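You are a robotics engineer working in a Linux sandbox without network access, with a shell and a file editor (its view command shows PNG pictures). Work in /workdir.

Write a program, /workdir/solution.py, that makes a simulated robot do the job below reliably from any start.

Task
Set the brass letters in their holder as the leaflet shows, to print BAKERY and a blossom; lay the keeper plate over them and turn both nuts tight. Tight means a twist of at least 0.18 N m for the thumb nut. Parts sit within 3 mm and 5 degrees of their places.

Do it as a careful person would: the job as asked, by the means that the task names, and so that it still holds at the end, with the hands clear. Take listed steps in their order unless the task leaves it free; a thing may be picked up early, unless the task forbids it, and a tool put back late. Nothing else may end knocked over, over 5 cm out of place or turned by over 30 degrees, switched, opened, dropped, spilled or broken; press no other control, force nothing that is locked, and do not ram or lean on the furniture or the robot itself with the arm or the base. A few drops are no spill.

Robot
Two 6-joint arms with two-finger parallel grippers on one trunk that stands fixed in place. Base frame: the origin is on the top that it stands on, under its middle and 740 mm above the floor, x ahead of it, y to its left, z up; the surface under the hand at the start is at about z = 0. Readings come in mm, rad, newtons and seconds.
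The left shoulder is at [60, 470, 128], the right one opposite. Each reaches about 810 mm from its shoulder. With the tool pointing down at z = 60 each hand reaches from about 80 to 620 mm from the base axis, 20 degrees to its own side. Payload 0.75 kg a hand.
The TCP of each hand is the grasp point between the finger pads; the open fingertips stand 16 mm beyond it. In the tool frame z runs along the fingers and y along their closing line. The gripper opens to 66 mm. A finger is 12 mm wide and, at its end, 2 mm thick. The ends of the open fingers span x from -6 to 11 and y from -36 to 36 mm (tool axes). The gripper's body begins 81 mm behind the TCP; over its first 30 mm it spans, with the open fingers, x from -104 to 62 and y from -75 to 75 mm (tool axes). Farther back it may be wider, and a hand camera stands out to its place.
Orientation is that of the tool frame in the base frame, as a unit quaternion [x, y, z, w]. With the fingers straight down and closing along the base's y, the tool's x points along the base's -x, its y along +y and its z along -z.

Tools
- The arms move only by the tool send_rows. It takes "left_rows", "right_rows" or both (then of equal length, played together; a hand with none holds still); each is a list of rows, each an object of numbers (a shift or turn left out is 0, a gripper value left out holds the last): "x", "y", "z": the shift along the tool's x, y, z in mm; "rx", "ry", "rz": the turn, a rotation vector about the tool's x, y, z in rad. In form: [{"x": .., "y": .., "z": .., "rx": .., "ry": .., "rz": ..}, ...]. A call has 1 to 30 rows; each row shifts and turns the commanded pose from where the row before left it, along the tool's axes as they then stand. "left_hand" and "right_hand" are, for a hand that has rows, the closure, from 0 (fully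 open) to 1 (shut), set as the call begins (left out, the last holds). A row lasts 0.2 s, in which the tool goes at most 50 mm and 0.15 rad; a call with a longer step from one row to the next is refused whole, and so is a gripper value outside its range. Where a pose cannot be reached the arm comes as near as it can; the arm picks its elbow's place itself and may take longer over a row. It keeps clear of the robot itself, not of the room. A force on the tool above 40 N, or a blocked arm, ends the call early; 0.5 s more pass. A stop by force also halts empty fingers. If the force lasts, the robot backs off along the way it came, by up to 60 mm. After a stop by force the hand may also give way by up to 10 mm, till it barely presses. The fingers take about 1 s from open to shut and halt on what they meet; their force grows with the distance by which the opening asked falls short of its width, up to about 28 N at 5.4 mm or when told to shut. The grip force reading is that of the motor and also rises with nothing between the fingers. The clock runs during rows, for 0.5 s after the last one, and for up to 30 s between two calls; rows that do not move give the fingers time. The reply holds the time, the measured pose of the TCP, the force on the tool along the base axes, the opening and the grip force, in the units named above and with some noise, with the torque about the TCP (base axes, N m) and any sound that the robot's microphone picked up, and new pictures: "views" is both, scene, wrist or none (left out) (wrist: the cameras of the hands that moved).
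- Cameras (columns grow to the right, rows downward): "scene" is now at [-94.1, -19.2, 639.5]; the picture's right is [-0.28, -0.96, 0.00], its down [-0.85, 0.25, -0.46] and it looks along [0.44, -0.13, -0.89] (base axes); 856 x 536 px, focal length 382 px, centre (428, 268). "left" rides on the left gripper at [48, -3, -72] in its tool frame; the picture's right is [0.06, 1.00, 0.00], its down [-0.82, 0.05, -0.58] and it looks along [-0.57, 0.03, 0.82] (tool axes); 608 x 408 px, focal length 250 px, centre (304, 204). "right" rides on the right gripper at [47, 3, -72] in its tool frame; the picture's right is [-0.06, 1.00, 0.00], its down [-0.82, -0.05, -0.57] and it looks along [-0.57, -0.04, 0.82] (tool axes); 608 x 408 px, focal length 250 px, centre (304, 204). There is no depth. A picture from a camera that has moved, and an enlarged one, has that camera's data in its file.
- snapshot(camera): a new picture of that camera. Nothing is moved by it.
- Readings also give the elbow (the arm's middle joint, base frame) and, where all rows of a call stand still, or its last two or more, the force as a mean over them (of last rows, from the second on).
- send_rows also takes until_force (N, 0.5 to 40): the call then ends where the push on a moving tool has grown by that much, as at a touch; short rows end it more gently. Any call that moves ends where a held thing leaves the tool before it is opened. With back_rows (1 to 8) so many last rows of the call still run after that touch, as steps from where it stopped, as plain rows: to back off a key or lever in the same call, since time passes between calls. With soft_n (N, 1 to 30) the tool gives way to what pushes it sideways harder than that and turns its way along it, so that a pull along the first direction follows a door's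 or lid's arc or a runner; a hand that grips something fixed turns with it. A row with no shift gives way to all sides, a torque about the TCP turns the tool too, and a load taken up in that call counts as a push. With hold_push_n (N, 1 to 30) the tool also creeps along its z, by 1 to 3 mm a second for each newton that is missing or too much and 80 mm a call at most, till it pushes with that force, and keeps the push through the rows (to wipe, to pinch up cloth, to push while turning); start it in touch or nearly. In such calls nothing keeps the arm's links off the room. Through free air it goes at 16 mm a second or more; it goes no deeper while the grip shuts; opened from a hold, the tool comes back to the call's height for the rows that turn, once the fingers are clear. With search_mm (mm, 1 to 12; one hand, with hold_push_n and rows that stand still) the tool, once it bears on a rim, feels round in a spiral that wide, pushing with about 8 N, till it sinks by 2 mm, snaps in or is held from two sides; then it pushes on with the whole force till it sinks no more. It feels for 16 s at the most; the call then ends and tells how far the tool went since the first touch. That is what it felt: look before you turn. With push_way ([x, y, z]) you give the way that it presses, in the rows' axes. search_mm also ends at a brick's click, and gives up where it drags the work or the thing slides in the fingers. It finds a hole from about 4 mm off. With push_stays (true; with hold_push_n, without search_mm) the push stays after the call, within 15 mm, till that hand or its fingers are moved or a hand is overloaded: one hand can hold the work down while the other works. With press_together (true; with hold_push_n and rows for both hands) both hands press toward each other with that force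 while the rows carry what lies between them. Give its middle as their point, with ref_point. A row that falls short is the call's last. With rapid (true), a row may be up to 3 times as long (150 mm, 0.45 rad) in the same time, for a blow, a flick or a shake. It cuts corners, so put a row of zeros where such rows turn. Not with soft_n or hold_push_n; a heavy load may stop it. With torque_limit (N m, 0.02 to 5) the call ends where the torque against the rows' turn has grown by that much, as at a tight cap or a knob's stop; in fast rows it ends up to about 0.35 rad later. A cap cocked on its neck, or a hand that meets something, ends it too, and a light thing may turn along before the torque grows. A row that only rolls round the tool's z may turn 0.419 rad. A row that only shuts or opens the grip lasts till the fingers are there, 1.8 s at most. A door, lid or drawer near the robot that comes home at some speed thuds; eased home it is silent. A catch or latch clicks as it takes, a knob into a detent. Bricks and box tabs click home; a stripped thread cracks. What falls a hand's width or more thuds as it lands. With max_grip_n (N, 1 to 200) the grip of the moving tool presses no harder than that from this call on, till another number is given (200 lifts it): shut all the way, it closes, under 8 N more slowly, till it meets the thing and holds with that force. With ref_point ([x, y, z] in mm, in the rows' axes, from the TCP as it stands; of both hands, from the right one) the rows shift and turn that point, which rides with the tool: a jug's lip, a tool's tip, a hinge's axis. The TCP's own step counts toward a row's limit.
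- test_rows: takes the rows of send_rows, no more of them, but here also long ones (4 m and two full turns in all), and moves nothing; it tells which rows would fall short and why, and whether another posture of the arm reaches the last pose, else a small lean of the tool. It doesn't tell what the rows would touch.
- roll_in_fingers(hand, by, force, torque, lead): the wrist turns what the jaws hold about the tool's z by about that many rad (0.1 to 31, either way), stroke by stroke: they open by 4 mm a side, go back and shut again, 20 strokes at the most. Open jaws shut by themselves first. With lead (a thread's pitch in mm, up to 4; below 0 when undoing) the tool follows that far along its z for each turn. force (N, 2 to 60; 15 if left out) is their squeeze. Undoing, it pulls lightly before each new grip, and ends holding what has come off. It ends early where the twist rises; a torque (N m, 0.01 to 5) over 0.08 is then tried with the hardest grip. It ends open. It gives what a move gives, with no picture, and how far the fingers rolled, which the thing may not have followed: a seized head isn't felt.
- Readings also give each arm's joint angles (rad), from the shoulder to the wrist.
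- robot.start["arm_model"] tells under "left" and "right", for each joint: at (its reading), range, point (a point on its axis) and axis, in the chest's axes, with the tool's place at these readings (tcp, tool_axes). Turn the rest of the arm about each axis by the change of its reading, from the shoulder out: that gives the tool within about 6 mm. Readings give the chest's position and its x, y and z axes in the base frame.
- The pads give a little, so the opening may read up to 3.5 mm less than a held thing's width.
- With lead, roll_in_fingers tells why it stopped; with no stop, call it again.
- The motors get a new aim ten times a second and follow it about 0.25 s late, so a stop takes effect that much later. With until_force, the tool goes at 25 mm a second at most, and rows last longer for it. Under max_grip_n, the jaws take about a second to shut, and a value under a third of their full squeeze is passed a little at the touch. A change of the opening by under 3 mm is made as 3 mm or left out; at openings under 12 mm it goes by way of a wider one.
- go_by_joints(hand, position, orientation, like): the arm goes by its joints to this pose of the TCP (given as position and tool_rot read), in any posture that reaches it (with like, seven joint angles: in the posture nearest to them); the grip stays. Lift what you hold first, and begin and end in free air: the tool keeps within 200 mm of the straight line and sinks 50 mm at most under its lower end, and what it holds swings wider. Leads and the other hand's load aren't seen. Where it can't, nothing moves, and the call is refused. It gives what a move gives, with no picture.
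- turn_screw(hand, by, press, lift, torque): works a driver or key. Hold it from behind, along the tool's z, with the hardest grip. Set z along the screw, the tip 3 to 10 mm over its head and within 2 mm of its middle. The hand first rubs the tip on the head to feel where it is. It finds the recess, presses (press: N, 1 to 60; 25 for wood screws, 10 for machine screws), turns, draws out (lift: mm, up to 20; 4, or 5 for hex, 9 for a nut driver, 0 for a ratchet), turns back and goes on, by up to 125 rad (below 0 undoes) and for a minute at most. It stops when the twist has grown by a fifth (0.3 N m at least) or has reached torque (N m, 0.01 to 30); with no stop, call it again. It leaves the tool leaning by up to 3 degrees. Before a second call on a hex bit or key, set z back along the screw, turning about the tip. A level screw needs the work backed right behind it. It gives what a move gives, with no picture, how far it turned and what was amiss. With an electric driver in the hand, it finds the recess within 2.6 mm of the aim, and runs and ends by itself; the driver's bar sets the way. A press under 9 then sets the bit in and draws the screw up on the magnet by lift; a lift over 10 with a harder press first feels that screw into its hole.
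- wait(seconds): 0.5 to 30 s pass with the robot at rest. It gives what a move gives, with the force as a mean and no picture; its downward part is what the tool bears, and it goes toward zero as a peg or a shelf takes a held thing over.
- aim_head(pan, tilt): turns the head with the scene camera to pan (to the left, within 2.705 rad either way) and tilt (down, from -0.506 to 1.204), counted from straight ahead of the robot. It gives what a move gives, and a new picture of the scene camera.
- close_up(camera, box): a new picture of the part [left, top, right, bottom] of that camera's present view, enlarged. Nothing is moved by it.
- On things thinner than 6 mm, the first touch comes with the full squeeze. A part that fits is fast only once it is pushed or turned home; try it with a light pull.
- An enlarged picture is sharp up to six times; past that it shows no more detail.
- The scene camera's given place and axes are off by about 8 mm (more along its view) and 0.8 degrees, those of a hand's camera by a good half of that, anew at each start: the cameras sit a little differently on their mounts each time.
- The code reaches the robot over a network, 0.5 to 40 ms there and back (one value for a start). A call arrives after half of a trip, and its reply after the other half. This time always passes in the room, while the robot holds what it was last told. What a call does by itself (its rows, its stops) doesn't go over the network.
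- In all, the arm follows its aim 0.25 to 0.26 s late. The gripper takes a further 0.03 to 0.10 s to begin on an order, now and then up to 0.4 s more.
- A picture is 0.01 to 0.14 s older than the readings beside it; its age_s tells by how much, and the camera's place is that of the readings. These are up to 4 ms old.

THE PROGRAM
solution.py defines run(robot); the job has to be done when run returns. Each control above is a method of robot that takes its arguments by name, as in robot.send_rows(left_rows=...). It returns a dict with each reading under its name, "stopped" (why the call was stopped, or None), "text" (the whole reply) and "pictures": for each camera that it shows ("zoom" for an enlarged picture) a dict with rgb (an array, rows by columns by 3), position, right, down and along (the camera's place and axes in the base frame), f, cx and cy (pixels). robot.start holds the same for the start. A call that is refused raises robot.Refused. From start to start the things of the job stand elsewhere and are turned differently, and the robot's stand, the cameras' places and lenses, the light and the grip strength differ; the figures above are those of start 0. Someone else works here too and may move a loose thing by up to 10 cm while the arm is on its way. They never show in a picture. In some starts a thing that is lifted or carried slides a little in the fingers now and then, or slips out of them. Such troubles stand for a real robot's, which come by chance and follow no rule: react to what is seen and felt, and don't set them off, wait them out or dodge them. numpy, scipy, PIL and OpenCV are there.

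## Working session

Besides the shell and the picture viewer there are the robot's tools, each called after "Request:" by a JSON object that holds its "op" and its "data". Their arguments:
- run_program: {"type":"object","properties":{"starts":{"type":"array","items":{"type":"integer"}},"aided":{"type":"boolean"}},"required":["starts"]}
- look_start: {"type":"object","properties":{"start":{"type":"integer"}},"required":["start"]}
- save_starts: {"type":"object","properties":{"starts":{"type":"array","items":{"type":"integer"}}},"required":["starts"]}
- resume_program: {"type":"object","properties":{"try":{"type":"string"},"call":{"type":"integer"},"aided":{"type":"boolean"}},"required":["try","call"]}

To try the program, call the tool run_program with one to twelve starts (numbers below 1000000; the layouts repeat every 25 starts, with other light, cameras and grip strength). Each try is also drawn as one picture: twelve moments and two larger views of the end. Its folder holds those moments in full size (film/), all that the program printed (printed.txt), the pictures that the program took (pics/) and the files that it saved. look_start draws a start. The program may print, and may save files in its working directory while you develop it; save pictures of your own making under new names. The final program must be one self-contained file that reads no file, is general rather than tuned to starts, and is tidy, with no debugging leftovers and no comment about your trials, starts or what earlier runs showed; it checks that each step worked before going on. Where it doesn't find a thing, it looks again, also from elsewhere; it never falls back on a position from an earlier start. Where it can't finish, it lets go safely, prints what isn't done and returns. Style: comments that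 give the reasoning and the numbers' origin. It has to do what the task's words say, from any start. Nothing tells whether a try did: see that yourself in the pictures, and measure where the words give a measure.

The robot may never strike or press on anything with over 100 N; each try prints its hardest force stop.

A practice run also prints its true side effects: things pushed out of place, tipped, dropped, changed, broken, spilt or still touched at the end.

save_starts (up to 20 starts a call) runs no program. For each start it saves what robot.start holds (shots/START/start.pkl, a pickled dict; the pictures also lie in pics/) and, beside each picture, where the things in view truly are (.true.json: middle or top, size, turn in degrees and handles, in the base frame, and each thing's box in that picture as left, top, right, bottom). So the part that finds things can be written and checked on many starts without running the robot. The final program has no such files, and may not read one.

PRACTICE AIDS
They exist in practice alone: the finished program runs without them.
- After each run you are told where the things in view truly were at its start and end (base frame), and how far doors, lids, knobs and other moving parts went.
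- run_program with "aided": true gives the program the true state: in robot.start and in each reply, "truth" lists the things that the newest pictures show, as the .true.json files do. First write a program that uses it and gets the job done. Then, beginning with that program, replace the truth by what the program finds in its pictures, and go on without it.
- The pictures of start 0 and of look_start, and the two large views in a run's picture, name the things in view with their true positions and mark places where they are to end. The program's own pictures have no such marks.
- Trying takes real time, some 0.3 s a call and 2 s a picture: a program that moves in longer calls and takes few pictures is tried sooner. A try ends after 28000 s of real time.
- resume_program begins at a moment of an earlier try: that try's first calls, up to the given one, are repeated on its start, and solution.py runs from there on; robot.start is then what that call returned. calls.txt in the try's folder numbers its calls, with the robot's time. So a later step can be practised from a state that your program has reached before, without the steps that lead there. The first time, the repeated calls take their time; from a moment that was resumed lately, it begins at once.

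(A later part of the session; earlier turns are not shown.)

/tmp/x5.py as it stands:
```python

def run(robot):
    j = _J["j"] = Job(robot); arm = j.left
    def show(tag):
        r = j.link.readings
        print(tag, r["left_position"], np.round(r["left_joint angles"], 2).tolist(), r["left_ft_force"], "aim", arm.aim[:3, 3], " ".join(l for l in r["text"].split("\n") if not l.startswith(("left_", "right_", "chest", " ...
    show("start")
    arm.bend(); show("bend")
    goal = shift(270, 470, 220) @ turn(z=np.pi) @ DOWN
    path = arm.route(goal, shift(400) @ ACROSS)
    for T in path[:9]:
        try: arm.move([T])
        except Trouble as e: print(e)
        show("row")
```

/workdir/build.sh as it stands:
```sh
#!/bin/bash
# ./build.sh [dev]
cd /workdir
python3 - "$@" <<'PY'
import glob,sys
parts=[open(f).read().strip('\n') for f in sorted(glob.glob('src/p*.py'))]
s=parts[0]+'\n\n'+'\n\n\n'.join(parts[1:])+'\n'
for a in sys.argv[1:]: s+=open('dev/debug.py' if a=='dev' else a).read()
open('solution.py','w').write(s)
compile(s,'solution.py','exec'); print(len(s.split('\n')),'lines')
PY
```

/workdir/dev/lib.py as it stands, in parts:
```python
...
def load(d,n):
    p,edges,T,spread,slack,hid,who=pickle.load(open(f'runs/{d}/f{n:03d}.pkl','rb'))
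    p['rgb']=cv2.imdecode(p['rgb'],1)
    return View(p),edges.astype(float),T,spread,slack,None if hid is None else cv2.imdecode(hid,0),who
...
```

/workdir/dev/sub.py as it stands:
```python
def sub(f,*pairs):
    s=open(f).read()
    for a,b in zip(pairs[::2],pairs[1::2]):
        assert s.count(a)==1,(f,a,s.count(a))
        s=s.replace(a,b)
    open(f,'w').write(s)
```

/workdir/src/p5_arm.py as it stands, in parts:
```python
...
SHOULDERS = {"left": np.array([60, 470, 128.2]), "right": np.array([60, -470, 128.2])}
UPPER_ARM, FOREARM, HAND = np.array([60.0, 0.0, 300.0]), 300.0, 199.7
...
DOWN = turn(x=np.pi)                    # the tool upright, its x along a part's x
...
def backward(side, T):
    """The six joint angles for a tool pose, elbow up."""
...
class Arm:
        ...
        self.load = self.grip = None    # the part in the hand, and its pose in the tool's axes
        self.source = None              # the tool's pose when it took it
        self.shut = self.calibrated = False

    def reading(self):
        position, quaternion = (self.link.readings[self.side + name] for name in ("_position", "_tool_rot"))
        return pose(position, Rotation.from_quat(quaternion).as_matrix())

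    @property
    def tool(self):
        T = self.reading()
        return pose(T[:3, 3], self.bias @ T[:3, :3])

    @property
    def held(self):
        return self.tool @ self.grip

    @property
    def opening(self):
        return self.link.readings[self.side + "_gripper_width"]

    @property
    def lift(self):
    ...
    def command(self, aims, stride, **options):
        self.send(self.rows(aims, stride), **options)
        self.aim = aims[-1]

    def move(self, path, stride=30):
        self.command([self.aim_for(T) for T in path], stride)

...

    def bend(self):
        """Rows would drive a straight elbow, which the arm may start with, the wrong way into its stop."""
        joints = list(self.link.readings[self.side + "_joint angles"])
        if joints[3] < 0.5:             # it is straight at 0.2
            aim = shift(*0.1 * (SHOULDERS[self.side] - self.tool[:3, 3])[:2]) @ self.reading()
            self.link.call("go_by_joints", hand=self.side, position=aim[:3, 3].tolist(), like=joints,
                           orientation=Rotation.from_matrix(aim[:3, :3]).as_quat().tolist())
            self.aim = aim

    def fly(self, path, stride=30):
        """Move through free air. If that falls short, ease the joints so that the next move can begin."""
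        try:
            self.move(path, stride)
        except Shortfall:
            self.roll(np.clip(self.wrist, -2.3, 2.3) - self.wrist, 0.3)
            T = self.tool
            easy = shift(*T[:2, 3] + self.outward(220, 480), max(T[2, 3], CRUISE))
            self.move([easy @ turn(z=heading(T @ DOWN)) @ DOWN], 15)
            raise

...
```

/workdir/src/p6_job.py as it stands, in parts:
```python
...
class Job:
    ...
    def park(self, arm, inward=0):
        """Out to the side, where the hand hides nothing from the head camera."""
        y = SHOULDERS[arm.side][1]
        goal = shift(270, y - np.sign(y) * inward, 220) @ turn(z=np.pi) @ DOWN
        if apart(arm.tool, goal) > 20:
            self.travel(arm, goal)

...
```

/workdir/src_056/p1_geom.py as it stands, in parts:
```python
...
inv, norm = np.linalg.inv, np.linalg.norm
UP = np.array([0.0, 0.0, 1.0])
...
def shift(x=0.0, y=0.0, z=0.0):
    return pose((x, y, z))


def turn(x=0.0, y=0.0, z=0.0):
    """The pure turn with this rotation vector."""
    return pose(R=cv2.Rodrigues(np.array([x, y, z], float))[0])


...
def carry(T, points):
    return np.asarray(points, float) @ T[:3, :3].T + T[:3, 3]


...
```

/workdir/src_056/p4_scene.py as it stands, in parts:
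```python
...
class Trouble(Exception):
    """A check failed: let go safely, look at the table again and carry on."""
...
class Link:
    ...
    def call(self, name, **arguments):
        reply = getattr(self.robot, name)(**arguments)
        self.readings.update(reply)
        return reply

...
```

Request:
{"op": "run_program", "data": {"starts": [138], "aided": true}}

```text
start 138: the program ran to its end; ended at 10 s after 12 calls; force stops 0; side effects: none; picture: runs/068_start138/film.png
truly, at the start (base frame, mm): letter b block middle [150.0, 193.0, 12.0], turned -45.0 degrees; letter a block middle [241.0, -248.0, 12.0], turned -23.0 degrees; letter k block middle [163.0, 69.0, 12.0], turned 51.0 degrees; letter e block middle [128.0, 249.0, 12.0], turned 104.0 degrees; letter r block middle [7.0, -187.0, 12.0], turned -4.0 degrees; letter y block middle [263.0, 151.0, 12.0], turned -96.0 degrees; blossom block middle [153.0, -314.0, 12.0], turned -127.0 degrees; keeper plate middle [221.0, -82.0, 17.0], turned -92.0 degrees; thumb nut middle [34.0, 146.0, 5.0], turned 145.0 degrees; thumb nut middle [178.0, -386.0, 5.0], turned 12.0 degrees; leaflet middle [395.0, -142.0, 133.0], turned -87.0 degrees; keeper rest middle [221.0, -82.0, 7.0], turned -92.0 degrees; type holder middle [110.0, -110.0, 20.0], turned -90.0 degrees; letter p block middle [20.0, 80.0, 12.0], turned -86.0 degrees; gold foil reel middle [510.0, -440.0, 50.0], turned 90.0 degrees; letter f block middle [30.0, -380.0, 12.0], turned -85.0 degrees
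truly, at the end (base frame, mm): letter b block middle [150.0, 193.0, 12.0], turned -45.0 degrees; letter a block middle [241.0, -248.0, 12.0], turned -23.0 degrees; letter k block middle [163.0, 69.0, 12.0], turned 51.0 degrees; letter e block middle [128.0, 249.0, 12.0], turned 104.0 degrees; letter r block middle [7.0, -187.0, 12.0], turned -4.0 degrees; letter y block middle [263.0, 151.0, 12.0], turned -96.0 degrees; blossom block middle [153.0, -314.0, 12.0], turned -127.0 degrees; keeper plate middle [221.0, -82.0, 17.0], turned -92.0 degrees; thumb nut middle [34.0, 146.0, 5.0], turned 145.0 degrees; thumb nut middle [178.0, -386.0, 5.0], turned 12.0 degrees; leaflet middle [395.0, -142.0, 133.0], turned -87.0 degrees; keeper rest middle [221.0, -82.0, 7.0], turned -92.0 degrees; type holder middle [110.0, -110.0, 20.0], turned -90.0 degrees; cake slice blank right side middle [168.0, 642.0, 1.0], turned to -0.0 degrees (shut 90.0, open 0.0); letter p block middle [20.0, 80.0, 12.0], turned -86.0 degrees; gold foil reel middle [510.0, -440.0, 50.0], turned 90.0 degrees
truly, parts that move: cake slice blank right side turns from 90 (shut) to 0 (open) degrees: -0 at the start, -0 to -0 on the way, -0 at the end
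start [352.1, 25.7, 207.9] [0.99, 0.9, 0.0, 0.19, 0.0, 2.08, 0.98] [1.2, -1.0, -1.4] aim [352.1  25.7 207.9] 
bend [344.8, 36.2, 213.6] [0.99, 0.96, 0.0, 0.03, 0.0, 2.21, 0.98] [2.6, -5.5, 4.8] aim [322.9  70.1 207.9] 
row [347.2, 32.9, 193.6] [0.99, 0.96, 0.0, 0.12, 0.0, 2.17, 0.98] [-1.8, 2.9, -5.6] aim [344.8  36.2 213.6] left joints allow a turn about the tool's z of: [4.014, -1.92]
row [317.2, 47.1, 202.2] [1.02, 0.61, 0.0, 0.76, 0.0, 1.87, 1.01] [2.9, -5.5, 1.6] aim [309.9  53.  213.6] left joints allow a turn about the tool's z of: [4.014, -1.92]
row [305.4, 88.1, 199.4] [1.0, 0.41, 0.0, 1.1, 0.0, 1.73, 0.94] [4.9, -7.6, 3.0] aim [306.3  90.9 214.2] left joints allow a turn about the tool's z of: [3.84, -2.094]
row [302.3, 124.9, 201.4] [0.96, 0.27, 0.0, 1.3, -0.01, 1.65, 0.85] [3.9, -6.7, 2.4] aim [302.6 128.8 214.8] left joints allow a turn about the tool's z of: [3.84, -2.094]
row [297.8, 164.8, 204.5] [0.91, 0.14, 0.0, 1.47, -0.01, 1.61, 0.76] [3.8, -6.1, 2.1] aim [299.  166.8 215.3] left joints allow a turn about the tool's z of: [3.665, -2.269]
row [293.1, 201.9, 207.9] [0.86, 0.03, 0.0, 1.6, -0.02, 1.58, 0.67] [3.3, -5.3, 0.7] aim [295.4 204.7 215.9] left joints allow a turn about the tool's z of: [3.665, -2.269]
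row [290.4, 238.8, 208.2] [0.8, -0.07, 0.0, 1.72, -0.01, 1.55, 0.58] [4.8, -3.9, 1.4] aim [291.8 242.6 216.5] left joints allow a turn about the tool's z of: [3.491, -2.443]
row [286.5, 277.9, 211.9] [0.71, -0.17, 0.0, 1.82, -0.02, 1.55, 0.49] [4.1, -3.7, 1.4] aim [288.1 280.5 217.1] left joints allow a turn about the tool's z of: [3.491, -2.443]
row [285.3, 317.1, 213.5] [0.61, -0.26, 0.0, 1.9, -0.01, 1.54, 0.39] [2.8, -2.0, 2.0] aim [284.5 318.4 217.7] left joints allow a turn about the tool's z of: [3.316, -2.618]
```

```bash
cd /workdir && cat > /tmp/e.py <<'EOF'
exec(open('dev/sub.py').read())
sub('src/p5_arm.py',
'''        joints = list(self.link.readings[self.side + "_joint angles"])
        if joints[3] < 0.5:             # it is straight at 0.2
            aim = shift(*0.1 * (SHOULDERS[self.side] - self.tool[:3, 3])[:2]) @ self.reading()
            self.link.call("go_by_joints", hand=self.side, position=aim[:3, 3].tolist(), like=joints,
                           orientation=Rotation.from_matrix(aim[:3, :3]).as_quat().tolist())
            self.aim = aim
''',
'''        joints = np.array(self.link.readings[self.side + "_joint angles"])
        if joints[3] < 0.5:             # it is straight at 0.2
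            aim = shift(*0.1 * (SHOULDERS[self.side] - self.tool[:3, 3])[:2]) @ self.reading()
            joints[[1, 3, 5]] = backward(self.side, aim)[[1, 2, 4]]
            self.link.call("go_by_joints", hand=self.side, position=aim[:3, 3].tolist(), like=joints.tolist(),
                           orientation=Rotation.from_matrix(aim[:3, :3]).as_quat().tolist())
            self.aim = aim
''')
EOF
python3 /tmp/e.py; sed -i 's/path\[:9\]/path[:3]/' /tmp/x5.py; ./build.sh dev /tmp/x5.py
```

```text
1687 lines
```

Request:
{"op": "run_program", "data": {"starts": [138], "aided": true}}

```text
start 138: the program ran to its end; ended at 5 s after 6 calls; force stops 0; side effects: none; picture: runs/069_start138/film.png
truly, at the start (base frame, mm): letter b block middle [150.0, 193.0, 12.0], turned -45.0 degrees; letter a block middle [241.0, -248.0, 12.0], turned -23.0 degrees; letter k block middle [163.0, 69.0, 12.0], turned 51.0 degrees; letter e block middle [128.0, 249.0, 12.0], turned 104.0 degrees; letter r block middle [7.0, -187.0, 12.0], turned -4.0 degrees; letter y block middle [263.0, 151.0, 12.0], turned -96.0 degrees; blossom block middle [153.0, -314.0, 12.0], turned -127.0 degrees; keeper plate middle [221.0, -82.0, 17.0], turned -92.0 degrees; thumb nut middle [34.0, 146.0, 5.0], turned 145.0 degrees; thumb nut middle [178.0, -386.0, 5.0], turned 12.0 degrees; leaflet middle [395.0, -142.0, 133.0], turned -87.0 degrees; keeper rest middle [221.0, -82.0, 7.0], turned -92.0 degrees; type holder middle [110.0, -110.0, 20.0], turned -90.0 degrees; letter p block middle [20.0, 80.0, 12.0], turned -86.0 degrees; gold foil reel middle [510.0, -440.0, 50.0], turned 90.0 degrees; letter f block middle [30.0, -380.0, 12.0], turned -85.0 degrees
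truly, at the end (base frame, mm): letter b block middle [150.0, 193.0, 12.0], turned -45.0 degrees; letter a block middle [241.0, -248.0, 12.0], turned -23.0 degrees; letter k block middle [163.0, 69.0, 12.0], turned 51.0 degrees; letter e block middle [128.0, 249.0, 12.0], turned 104.0 degrees; letter r block middle [7.0, -187.0, 12.0], turned -4.0 degrees; letter y block middle [263.0, 151.0, 12.0], turned -96.0 degrees; blossom block middle [153.0, -314.0, 12.0], turned -127.0 degrees; keeper plate middle [221.0, -82.0, 17.0], turned -92.0 degrees; thumb nut middle [34.0, 146.0, 5.0], turned 145.0 degrees; thumb nut middle [178.0, -386.0, 5.0], turned 12.0 degrees; leaflet middle [395.0, -142.0, 133.0], turned -87.0 degrees; keeper rest middle [221.0, -82.0, 7.0], turned -92.0 degrees; type holder middle [110.0, -110.0, 20.0], turned -90.0 degrees; letter p block middle [20.0, 80.0, 12.0], turned -86.0 degrees; gold foil reel middle [510.0, -440.0, 50.0], turned 90.0 degrees; letter f block middle [30.0, -380.0, 12.0], turned -85.0 degrees
start [352.1, 25.7, 207.9] [0.99, 0.9, 0.0, 0.19, 0.0, 2.08, 0.98] [1.2, -1.0, -1.4] aim [352.1  25.7 207.9] 
bend [344.9, 36.2, 213.4] [0.99, 0.96, 0.0, 0.03, 0.0, 2.21, 0.98] [2.6, -5.5, 4.8] aim [322.9  70.1 207.9] 
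row [347.2, 32.9, 193.4] [0.99, 0.96, 0.0, 0.12, 0.0, 2.17, 0.98] [-1.6, 2.6, -5.4] aim [344.9  36.2 213.4] left joints allow a turn about the tool's z of: [4.014, -1.92]
row [317.7, 47.4, 202.2] [1.02, 0.61, 0.0, 0.76, 0.0, 1.87, 1.01] [3.2, -6.0, 1.9] aim [309.9  52.9 213.4] left joints allow a turn about the tool's z of: [4.014, -1.92]
row [306.6, 88.9, 199.2] [1.0, 0.41, 0.0, 1.1, -0.0, 1.73, 0.94] [5.1, -7.4, 3.0] aim [306.3  90.9 214. ] left joints allow a turn about the tool's z of: [3.84, -2.094]
```

```bash
cd /workdir && cat > /tmp/x5.py <<'EOF'

def run(robot):
    j = _J["j"] = Job(robot); arm = j.left
    def q3(): return round(j.link.readings["left_joint angles"][3], 2)
    def inward(d, dz):
        out = (SHOULDERS["left"] - arm.tool[:3, 3])[:2]
        return shift(*out / norm(out) * d, dz)
    def rows(M, stride=45):
        try: arm.command([M @ arm.aim], stride)
        except Trouble as e: return "T"
        return ""
    def joints(M):
        aim = M @ arm.reading()
        q = np.array(j.link.readings["left_joint angles"]); q[[1, 3, 5]] = backward("left", aim)[[1, 2, 4]]
        try:
            r = j.link.call("go_by_joints", hand="left", position=aim[:3, 3].tolist(), like=q.tolist(), orientation=Rotation.from_matrix(aim[:3, :3]).as_quat().tolist())
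        except robot.Refused as e: return "R"
        arm.aim = aim if not r["stopped"] else arm.reading()
        return "S" if r["stopped"] else ""
    recipes = {"J50": lambda: joints(inward(50, 0)), "J50d15": lambda: joints(inward(50, -15)), "J120": lambda: joints(inward(120, 0)),
               "R10d15": lambda: rows(inward(10, -15)), "R0d15": lambda: rows(inward(0, -15))}
    def trial(name):
        out = [f"{name} z{arm.tool[2,3]:.0f} {q3()}"]
        for k in range(5):
            if q3() > 0.5: break
            f = recipes[name](); out.append(f"{q3()}{f}(z{arm.tool[2,3]:.0f})")
        print(" ".join(out))
        for k in range(5):
            if q3() > 0.5: break
            joints(inward(120, -20))
    trial(FIRST)
    for name in recipes:
        for z, wrong in ((210, 0), (210, 1), (250, 1)):
            a = -0.55
            def at(r, z): return shift(60 + r * np.cos(a), 470 + r * np.sin(a), z) @ turn(z=np.pi) @ DOWN
            far = np.sqrt(605.9 ** 2 - (z + 71.5) ** 2)
            try:
                arm.move([at(400, z - 25), at(far, z - 25)], 40)
            except Trouble: pass
            try: arm.move([at(far + 6, z)], 10)
            except Trouble: pass
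            if wrong:
                rows(inward(8, 12), 10); rows(inward(20, 0), 10)
            trial(name)
FIRST = "J50"
EOF
./build.sh dev /tmp/x5.py
```

```text
1718 lines
```

Request:
{"op": "run_program", "data": {"starts": [138], "aided": true}}

```text
start 138: the program ran to its end; ended at 83 s after 73 calls; force stops 28, the hardest at 121 N; side effects: none; picture: runs/070_start138/film.png
truly, at the start (base frame, mm): letter b block middle [150.0, 193.0, 12.0], turned -45.0 degrees; letter a block middle [241.0, -248.0, 12.0], turned -23.0 degrees; letter k block middle [163.0, 69.0, 12.0], turned 51.0 degrees; letter e block middle [128.0, 249.0, 12.0], turned 104.0 degrees; letter r block middle [7.0, -187.0, 12.0], turned -4.0 degrees; letter y block middle [263.0, 151.0, 12.0], turned -96.0 degrees; blossom block middle [153.0, -314.0, 12.0], turned -127.0 degrees; keeper plate middle [221.0, -82.0, 17.0], turned -92.0 degrees; thumb nut middle [34.0, 146.0, 5.0], turned 145.0 degrees; thumb nut middle [178.0, -386.0, 5.0], turned 12.0 degrees; leaflet middle [395.0, -142.0, 133.0], turned -87.0 degrees; keeper rest middle [221.0, -82.0, 7.0], turned -92.0 degrees; type holder middle [110.0, -110.0, 20.0], turned -90.0 degrees; letter p block middle [20.0, 80.0, 12.0], turned -86.0 degrees; gold foil reel middle [510.0, -440.0, 50.0], turned 90.0 degrees; letter f block middle [30.0, -380.0, 12.0], turned -85.0 degrees
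truly, at the end (base frame, mm): letter b block middle [150.0, 193.0, 12.0], turned -45.0 degrees; letter a block middle [241.0, -248.0, 12.0], turned -23.0 degrees; letter k block middle [163.0, 69.0, 12.0], turned 51.0 degrees; letter e block middle [128.0, 249.0, 12.0], turned 104.0 degrees; letter r block middle [7.0, -187.0, 12.0], turned -4.0 degrees; letter y block middle [263.0, 151.0, 12.0], turned -96.0 degrees; blossom block middle [153.0, -314.0, 12.0], turned -127.0 degrees; keeper plate middle [221.0, -82.0, 17.0], turned -92.0 degrees; thumb nut middle [34.0, 146.0, 5.0], turned 145.0 degrees; thumb nut middle [178.0, -386.0, 5.0], turned 12.0 degrees; leaflet middle [446.0, -125.0, 133.0], turned -99.0 degrees; keeper rest middle [221.0, -82.0, 7.0], turned -92.0 degrees; type holder middle [110.0, -110.0, 20.0], turned -90.0 degrees; gold foil reel middle [510.0, -440.0, 50.0], turned 90.0 degrees; letter f block middle [30.0, -380.0, 12.0], turned -85.0 degrees
J50 z208 0.19 0.03(z214) 0.03(z214) 0.03(z213) 0.03(z213) 0.03(z213)
J50 z175 0.07 0.1(z170) 0.1(z170) 0.1(z170) 0.1(z170) 0.1(z170)
J50 z171 0.11 0.99(z152)
J50 z230 0.89
J50d15 z192 0.88
J50d15 z199 1.06
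J50d15 z243 0.86
J120 z195 0.87
J120 z200 1.04
J120 z240 0.87
R10d15 z193 0.9
R10d15 z202 1.04
R10d15 z244 0.84
R0d15 z194 0.89
R0d15 z202 1.03
R0d15 z244 0.84
```

```bash
cd /workdir
cat > /tmp/x5.py <<'EOF'

def run(robot):
    j = _J["j"] = Job(robot); arm = j.left
    def q(): return np.round(j.link.readings["left_joint angles"], 2)[[1, 3, 5]].tolist()
    def go(pitch, pull):
        wrist = carry(arm.aim, (0, 0, -HAND)); out = (wrist - SHOULDERS["left"]); out /= norm(out)
        axis = np.cross(UP, out); axis /= norm(axis)
        try: arm.command([shift(*wrist - pull * out) @ turn(*pitch * axis) @ shift(*-wrist) @ arm.aim], 48); f = ""
        except Trouble as e: f = str(e)[:40]
        print(f"  pitch {pitch} pull {pull} ->", q(), arm.tool[:3, 3], j.link.readings["left_ft_force"], f)
        return not f
    print(q())
    go(0.12, 12)
    if q()[1] < 0.4: return
    print("back to straight, and into the wrong branch")
    go(0, -12); go(-0.12, 2)
    print("out")
    go(0.12, 12)
    if q()[1] < 0.4:
        go(-0.12, -14); go(0.12, 12)
EOF
./build.sh dev /tmp/x5.py
```

```text
1693 lines
```

Request:
{"op": "run_program", "data": {"starts": [138], "aided": true}}

```text
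start 138: the program ran to its end; ended at 3 s after 6 calls; force stops 0; side effects: none; picture: runs/071_start138/film.png
truly, at the start (base frame, mm): letter b block middle [150.0, 193.0, 12.0], turned -45.0 degrees; letter a block middle [241.0, -248.0, 12.0], turned -23.0 degrees; letter k block middle [163.0, 69.0, 12.0], turned 51.0 degrees; letter e block middle [128.0, 249.0, 12.0], turned 104.0 degrees; letter r block middle [7.0, -187.0, 12.0], turned -4.0 degrees; letter y block middle [263.0, 151.0, 12.0], turned -96.0 degrees; blossom block middle [153.0, -314.0, 12.0], turned -127.0 degrees; keeper plate middle [221.0, -82.0, 17.0], turned -92.0 degrees; thumb nut middle [34.0, 146.0, 5.0], turned 145.0 degrees; thumb nut middle [178.0, -386.0, 5.0], turned 12.0 degrees; leaflet middle [395.0, -142.0, 133.0], turned -87.0 degrees; keeper rest middle [221.0, -82.0, 7.0], turned -92.0 degrees; type holder middle [110.0, -110.0, 20.0], turned -90.0 degrees; letter p block middle [20.0, 80.0, 12.0], turned -86.0 degrees; gold foil reel middle [510.0, -440.0, 50.0], turned 90.0 degrees; letter f block middle [30.0, -380.0, 12.0], turned -85.0 degrees
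truly, at the end (base frame, mm): letter b block middle [150.0, 193.0, 12.0], turned -45.0 degrees; letter a block middle [241.0, -248.0, 12.0], turned -23.0 degrees; letter k block middle [163.0, 69.0, 12.0], turned 51.0 degrees; letter e block middle [128.0, 249.0, 12.0], turned 104.0 degrees; letter r block middle [7.0, -187.0, 12.0], turned -4.0 degrees; letter y block middle [263.0, 151.0, 12.0], turned -96.0 degrees; blossom block middle [153.0, -314.0, 12.0], turned -127.0 degrees; keeper plate middle [221.0, -82.0, 17.0], turned -92.0 degrees; thumb nut middle [34.0, 146.0, 5.0], turned 145.0 degrees; thumb nut middle [178.0, -386.0, 5.0], turned 12.0 degrees; leaflet middle [395.0, -142.0, 133.0], turned -87.0 degrees; keeper rest middle [221.0, -82.0, 7.0], turned -92.0 degrees; type holder middle [110.0, -110.0, 20.0], turned -90.0 degrees; letter p block middle [20.0, 80.0, 12.0], turned -86.0 degrees; gold foil reel middle [510.0, -440.0, 50.0], turned 90.0 degrees; letter f block middle [30.0, -380.0, 12.0], turned -85.0 degrees
[0.9, 0.19, 2.08]
  pitch 0.12 pull 12 -> [0.73, 0.56, 2.01] [334.8  51.  196.4] [1.6, -3.7, -0.9] 
back to straight, and into the wrong branch
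  pitch 0 pull -12 -> [0.86, 0.28, 2.16] [338.3  46.1 210.6] [-2.7, 3.9, -1.2] 
  pitch -0.12 pull 2 -> [0.85, 0.32, 2.02] [351.7  26.2 200.8] [3.0, -5.5, 0.6] 
out
  pitch 0.12 pull 12 -> [0.7, 0.63, 1.97] [333.5  53.1 196. ] [6.8, -10.1, 3.8]
```

```bash
cd /workdir && python3 - <<'EOF'
s=open('/tmp/x5.py').read()
s=s[:s.index('    print(q())')]+'''    print(q())
    go(-0.06, 6)
    for k in range(3):
        print("round", k)
        go(0.12, 12)
        if q()[1] > 0.45: break
        go(-0.12, -15)
'''
open('/tmp/x5.py','w').write(s)
EOF
./build.sh dev /tmp/x5.py
```

```text
1691 lines
```

Request:
{"op": "run_program", "data": {"starts": [138], "aided": true}}

```text
start 138: the program ran to its end; ended at 5 s after 9 calls; force stops 0; side effects: none; picture: runs/072_start138/film.png
truly, at the start (base frame, mm): letter b block middle [150.0, 193.0, 12.0], turned -45.0 degrees; letter a block middle [241.0, -248.0, 12.0], turned -23.0 degrees; letter k block middle [163.0, 69.0, 12.0], turned 51.0 degrees; letter e block middle [128.0, 249.0, 12.0], turned 104.0 degrees; letter r block middle [7.0, -187.0, 12.0], turned -4.0 degrees; letter y block middle [263.0, 151.0, 12.0], turned -96.0 degrees; blossom block middle [153.0, -314.0, 12.0], turned -127.0 degrees; keeper plate middle [221.0, -82.0, 17.0], turned -92.0 degrees; thumb nut middle [34.0, 146.0, 5.0], turned 145.0 degrees; thumb nut middle [178.0, -386.0, 5.0], turned 12.0 degrees; leaflet middle [395.0, -142.0, 133.0], turned -87.0 degrees; keeper rest middle [221.0, -82.0, 7.0], turned -92.0 degrees; type holder middle [110.0, -110.0, 20.0], turned -90.0 degrees; letter p block middle [20.0, 80.0, 12.0], turned -86.0 degrees; gold foil reel middle [510.0, -440.0, 50.0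], turned 90.0 degrees; letter f block middle [30.0, -380.0, 12.0], turned -85.0 degrees
truly, at the end (base frame, mm): letter b block middle [150.0, 193.0, 12.0], turned -45.0 degrees; letter a block middle [241.0, -248.0, 12.0], turned -23.0 degrees; letter k block middle [163.0, 69.0, 12.0], turned 51.0 degrees; letter e block middle [128.0, 249.0, 12.0], turned 104.0 degrees; letter r block middle [7.0, -187.0, 12.0], turned -4.0 degrees; letter y block middle [263.0, 151.0, 12.0], turned -96.0 degrees; blossom block middle [153.0, -314.0, 12.0], turned -127.0 degrees; keeper plate middle [221.0, -82.0, 17.0], turned -92.0 degrees; thumb nut middle [34.0, 146.0, 5.0], turned 145.0 degrees; thumb nut middle [178.0, -386.0, 5.0], turned 12.0 degrees; leaflet middle [395.0, -142.0, 133.0], turned -87.0 degrees; keeper rest middle [221.0, -82.0, 7.0], turned -92.0 degrees; type holder middle [110.0, -110.0, 20.0], turned -90.0 degrees; letter p block middle [20.0, 80.0, 12.0], turned -86.0 degrees; gold foil reel middle [510.0, -440.0, 50.0], turned 90.0 degrees; letter f block middle [30.0, -380.0, 12.0], turned -85.0 degrees
[0.9, 0.19, 2.08]
  pitch -0.06 pull 6 -> [0.97, 0.04, 2.11] [355.8  19.  208.9] [3.3, -6.6, 5.2] 
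round 0
  pitch 0.12 pull 12 -> [0.98, 0.04, 2.21] [345.6  35.3 205.3] [4.4, -7.0, 5.4] 
  pitch -0.12 pull -15 -> [0.98, 0.04, 2.12] [356.1  19.3 204.5] [2.8, -5.2, 3.1] 
round 1
  pitch 0.12 pull 12 -> [0.98, 0.04, 2.21] [345.3  34.7 205.1] [3.5, -5.0, 5.3] 
  pitch -0.12 pull -15 -> [0.98, 0.03, 2.11] [356.1  18.7 204.5] [-0.3, 0.3, -0.9] 
round 2
  pitch 0.12 pull 12 -> [0.98, 0.04, 2.12] [356.4  19.3 202.3] [-1.4, 2.4, -3.5] the left arm can't reach there
  pitch -0.12 pull -15 -> [0.91, 0.2, 2.01] [359.6  13.7 199.2] [0.1, -0.3, -2.3] the left arm can't reach there
```

```bash
cd /workdir && python3 - <<'EOF'
import re
s=open('src/p5_arm.py').read()
a=s.index('    def bend(self):'); b=s.index('    def fly(self')
s=s[:a]+'''    def bend(self):
        """The arm may start at full stretch. Drawn in from there, its elbow can run the wrong way into
        its stop; but it shares in a turn of the tool about the wrist, and that starts it the right way."""
        def tip(angle, pull):
            wrist = carry(self.aim, (0, 0, -HAND))
            out = (wrist - SHOULDERS[self.side]) / norm(wrist - SHOULDERS[self.side])
            self.command([shift(*wrist - pull * out) @ turn(*angle * np.cross(UP, out)) @ shift(*-wrist) @ self.aim], 48)

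        if self.elbow < 0.15:
            with contextlib.suppress(Shortfall):
                tip(-0.135, -30)        # out of reach, so that it ends straight
        if self.elbow < 0.45:
            tip(0.135, 12)
        if self.elbow < 0.45:
            raise Trouble(f"the {self.side} elbow doesn't bend")

'''+s[b:]
s=s.replace('''    @property
    def wrist(self):''','''    @property
    def elbow(self):
        """The elbow's angle; the arm is straight at 0.2."""
        return self.link.readings[self.side + "_joint angles"][3]

    @property
    def wrist(self):''')
s=s.replace('''            self.command([shift(*wrist - pull * out) @ turn(*angle * np.cross(UP, out)) @ shift(*-wrist) @ self.aim], 48)
''','''            about = shift(*wrist) @ turn(*angle * np.cross(UP, out)) @ shift(*-wrist)
            self.command([shift(*-pull * out) @ about @ self.aim], 48)
''')
open('src/p5_arm.py','w').write(s)
s=open('/tmp/x5.py').read()
s=s[:s.index('    print(q())')]+'''    print(q())
    go(-0.06, 6)
    for k in range(3):
        try: arm.bend(); print("bent", q(), arm.tool[:3, 3]); break
        except Trouble as e: print(e, q())
    if arm.elbow > 0.45:
        j.park(arm); print("parked", arm.tool[:3, 3])
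'''
open('/tmp/x5.py','w').write(s)
EOF
./build.sh dev /tmp/x5.py
```

```text
1703 lines
```

Request:
{"op": "run_program", "data": {"starts": [138], "aided": true}}

```text
start 138: the program ran to its end; ended at 11 s after 10 calls; force stops 0; side effects: none; picture: runs/073_start138/film.png
truly, at the start (base frame, mm): letter b block middle [150.0, 193.0, 12.0], turned -45.0 degrees; letter a block middle [241.0, -248.0, 12.0], turned -23.0 degrees; letter k block middle [163.0, 69.0, 12.0], turned 51.0 degrees; letter e block middle [128.0, 249.0, 12.0], turned 104.0 degrees; letter r block middle [7.0, -187.0, 12.0], turned -4.0 degrees; letter y block middle [263.0, 151.0, 12.0], turned -96.0 degrees; blossom block middle [153.0, -314.0, 12.0], turned -127.0 degrees; keeper plate middle [221.0, -82.0, 17.0], turned -92.0 degrees; thumb nut middle [34.0, 146.0, 5.0], turned 145.0 degrees; thumb nut middle [178.0, -386.0, 5.0], turned 12.0 degrees; leaflet middle [395.0, -142.0, 133.0], turned -87.0 degrees; keeper rest middle [221.0, -82.0, 7.0], turned -92.0 degrees; type holder middle [110.0, -110.0, 20.0], turned -90.0 degrees; letter p block middle [20.0, 80.0, 12.0], turned -86.0 degrees; gold foil reel middle [510.0, -440.0, 50.0], turned 90.0 degrees; letter f block middle [30.0, -380.0, 12.0], turned -85.0 degrees
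truly, at the end (base frame, mm): letter b block middle [150.0, 193.0, 12.0], turned -45.0 degrees; letter a block middle [241.0, -248.0, 12.0], turned -23.0 degrees; letter k block middle [163.0, 69.0, 12.0], turned 51.0 degrees; letter e block middle [128.0, 249.0, 12.0], turned 104.0 degrees; letter r block middle [7.0, -187.0, 12.0], turned -4.0 degrees; letter y block middle [263.0, 151.0, 12.0], turned -96.0 degrees; blossom block middle [153.0, -314.0, 12.0], turned -127.0 degrees; keeper plate middle [221.0, -82.0, 17.0], turned -92.0 degrees; thumb nut middle [34.0, 146.0, 5.0], turned 145.0 degrees; thumb nut middle [178.0, -386.0, 5.0], turned 12.0 degrees; leaflet middle [395.0, -142.0, 133.0], turned -87.0 degrees; cake slice blank right side middle [168.0, 642.0, 1.0], turned to -0.0 degrees (shut 90.0, open 0.0); leaflet middle [459.0, 700.0, 133.0], turned -90.0 degrees; cake slice blank right ear middle [59.0, 610.0, 1.0], turned to -0.0 degrees (shut 107.0, open 0.0); keeper rest middle [221.0, -82.0, 7.0], turned -92.0 degrees; cake slice blank middle [158.0, 700.0, 1.0], turned -90.0 degrees
truly, parts that move: cake slice blank right side turns from 90 (shut) to 0 (open) degrees: -0 at the start, -0 to -0 on the way, -0 at the end; cake slice blank right ear turns from 107 (shut) to 0 (open) degrees: -0 at the start, -0 to -0 on the way, -0 at the end
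[0.9, 0.19, 2.08]
  pitch -0.06 pull 6 -> [0.97, 0.04, 2.11] [356.   18.6 209.4] [2.6, -5.5, 4.9] 
the left elbow doesn't bend [0.97, 0.04, 2.21]
the left elbow doesn't bend [0.97, 0.04, 2.21]
bent [0.7, 0.6, 2.03] [329.2  60.  204.3]
parked [272.2 471.2 218.7]
```

Request:
{"op": "save_starts", "data": {"starts": [1013,1038,1063,1088,1113,1138,1163,1188,1004,1029,1054,1079,1104,1129,1018,1043,1068,1008,1014,1019]}}

```text
shots/1013: start.pkl, pics/000_scene.true.json, pics/000_right.true.json, pics/000_left.true.json
shots/1038: start.pkl, pics/000_scene.true.json, pics/000_right.true.json, pics/000_left.true.json
shots/1063: start.pkl, pics/000_scene.true.json, pics/000_right.true.json, pics/000_left.true.json
shots/1088: start.pkl, pics/000_scene.true.json, pics/000_right.true.json, pics/000_left.true.json
shots/1113: start.pkl, pics/000_scene.true.json, pics/000_right.true.json, pics/000_left.true.json
shots/1138: start.pkl, pics/000_scene.true.json, pics/000_right.true.json, pics/000_left.true.json
shots/1163: start.pkl, pics/000_scene.true.json, pics/000_right.true.json, pics/000_left.true.json
shots/1188: start.pkl, pics/000_scene.true.json, pics/000_right.true.json, pics/000_left.true.json
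shots/1004: start.pkl, pics/000_scene.true.json, pics/000_right.true.json, pics/000_left.true.json
shots/1029: start.pkl, pics/000_scene.true.json, pics/000_right.true.json, pics/000_left.true.json
shots/1054: start.pkl, pics/000_scene.true.json, pics/000_right.true.json, pics/000_left.true.json
shots/1079: start.pkl, pics/000_scene.true.json, pics/000_right.true.json, pics/000_left.true.json
shots/1104: start.pkl, pics/000_scene.true.json, pics/000_right.true.json, pics/000_left.true.json
shots/1129: start.pkl, pics/000_scene.true.json, pics/000_right.true.json, pics/000_left.true.json
shots/1018: start.pkl, pics/000_scene.true.json, pics/000_right.true.json, pics/000_left.true.json
shots/1043: start.pkl, pics/000_scene.true.json, pics/000_right.true.json, pics/000_left.true.json
shots/1068: start.pkl, pics/000_scene.true.json, pics/000_right.true.json, pics/000_left.true.json
shots/1008: start.pkl, pics/000_scene.true.json, pics/000_right.true.json, pics/000_left.true.json
shots/1014: start.pkl, pics/000_scene.true.json, pics/000_right.true.json, pics/000_left.true.json
shots/1019: start.pkl, pics/000_scene.true.json, pics/000_right.true.json, pics/000_left.true.json
```

```bash
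cd /workdir; ./build.sh dev; python3 - <<'EOF'
import pickle,glob,numpy as np
for f in sorted(glob.glob('shots/1???/start.pkl')):
    s=pickle.load(open(f,'rb')); print(f.split('/')[1], s['left_joint angles'][3], s['right_joint angles'][3], end=' | ')
EOF
```

```text
1685 lines
1004 0.689 1.443 | 1008 0.592 1.611 | 1013 0.677 1.419 | 1014 0.742 1.552 | 1018 0.267 1.304 | 1019 0.789 1.3 | 1029 0.346 1.527 | 1038 0.599 1.653 | 1043 0.628 1.436 | 1054 0.59 1.429 | 1063 0.487 1.398 | 1068 0.641 1.485 | 1079 0.689 1.655 | 1088 0.731 1.299 | 1104 0.555 1.497 | 1113 0.482 1.354 | 1129 0.661 1.48 | 1138 0.585 1.557 | 1163 0.497 1.47 | 1188 0.309 1.496 | 
```

```bash
cd /workdir && ./build.sh && wc -l solution.py && awk 'length>120' solution.py && python -c "import ast;ast.parse(open('solution.py').read())" && cat build.sh
```

```text
1603 lines
1602 solution.py
#!/bin/bash
# ./build.sh [dev]
cd /workdir
python3 - "$@" <<'PY'
import glob,sys
parts=[open(f).read().strip('\n') for f in sorted(glob.glob('src/p*.py'))]
s=parts[0]+'\n\n'+'\n\n\n'.join(parts[1:])+'\n'
for a in sys.argv[1:]: s+=open('dev/debug.py' if a=='dev' else a).read()
open('solution.py','w').write(s)
compile(s,'solution.py','exec'); print(len(s.split('\n')),'lines')
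PY
```

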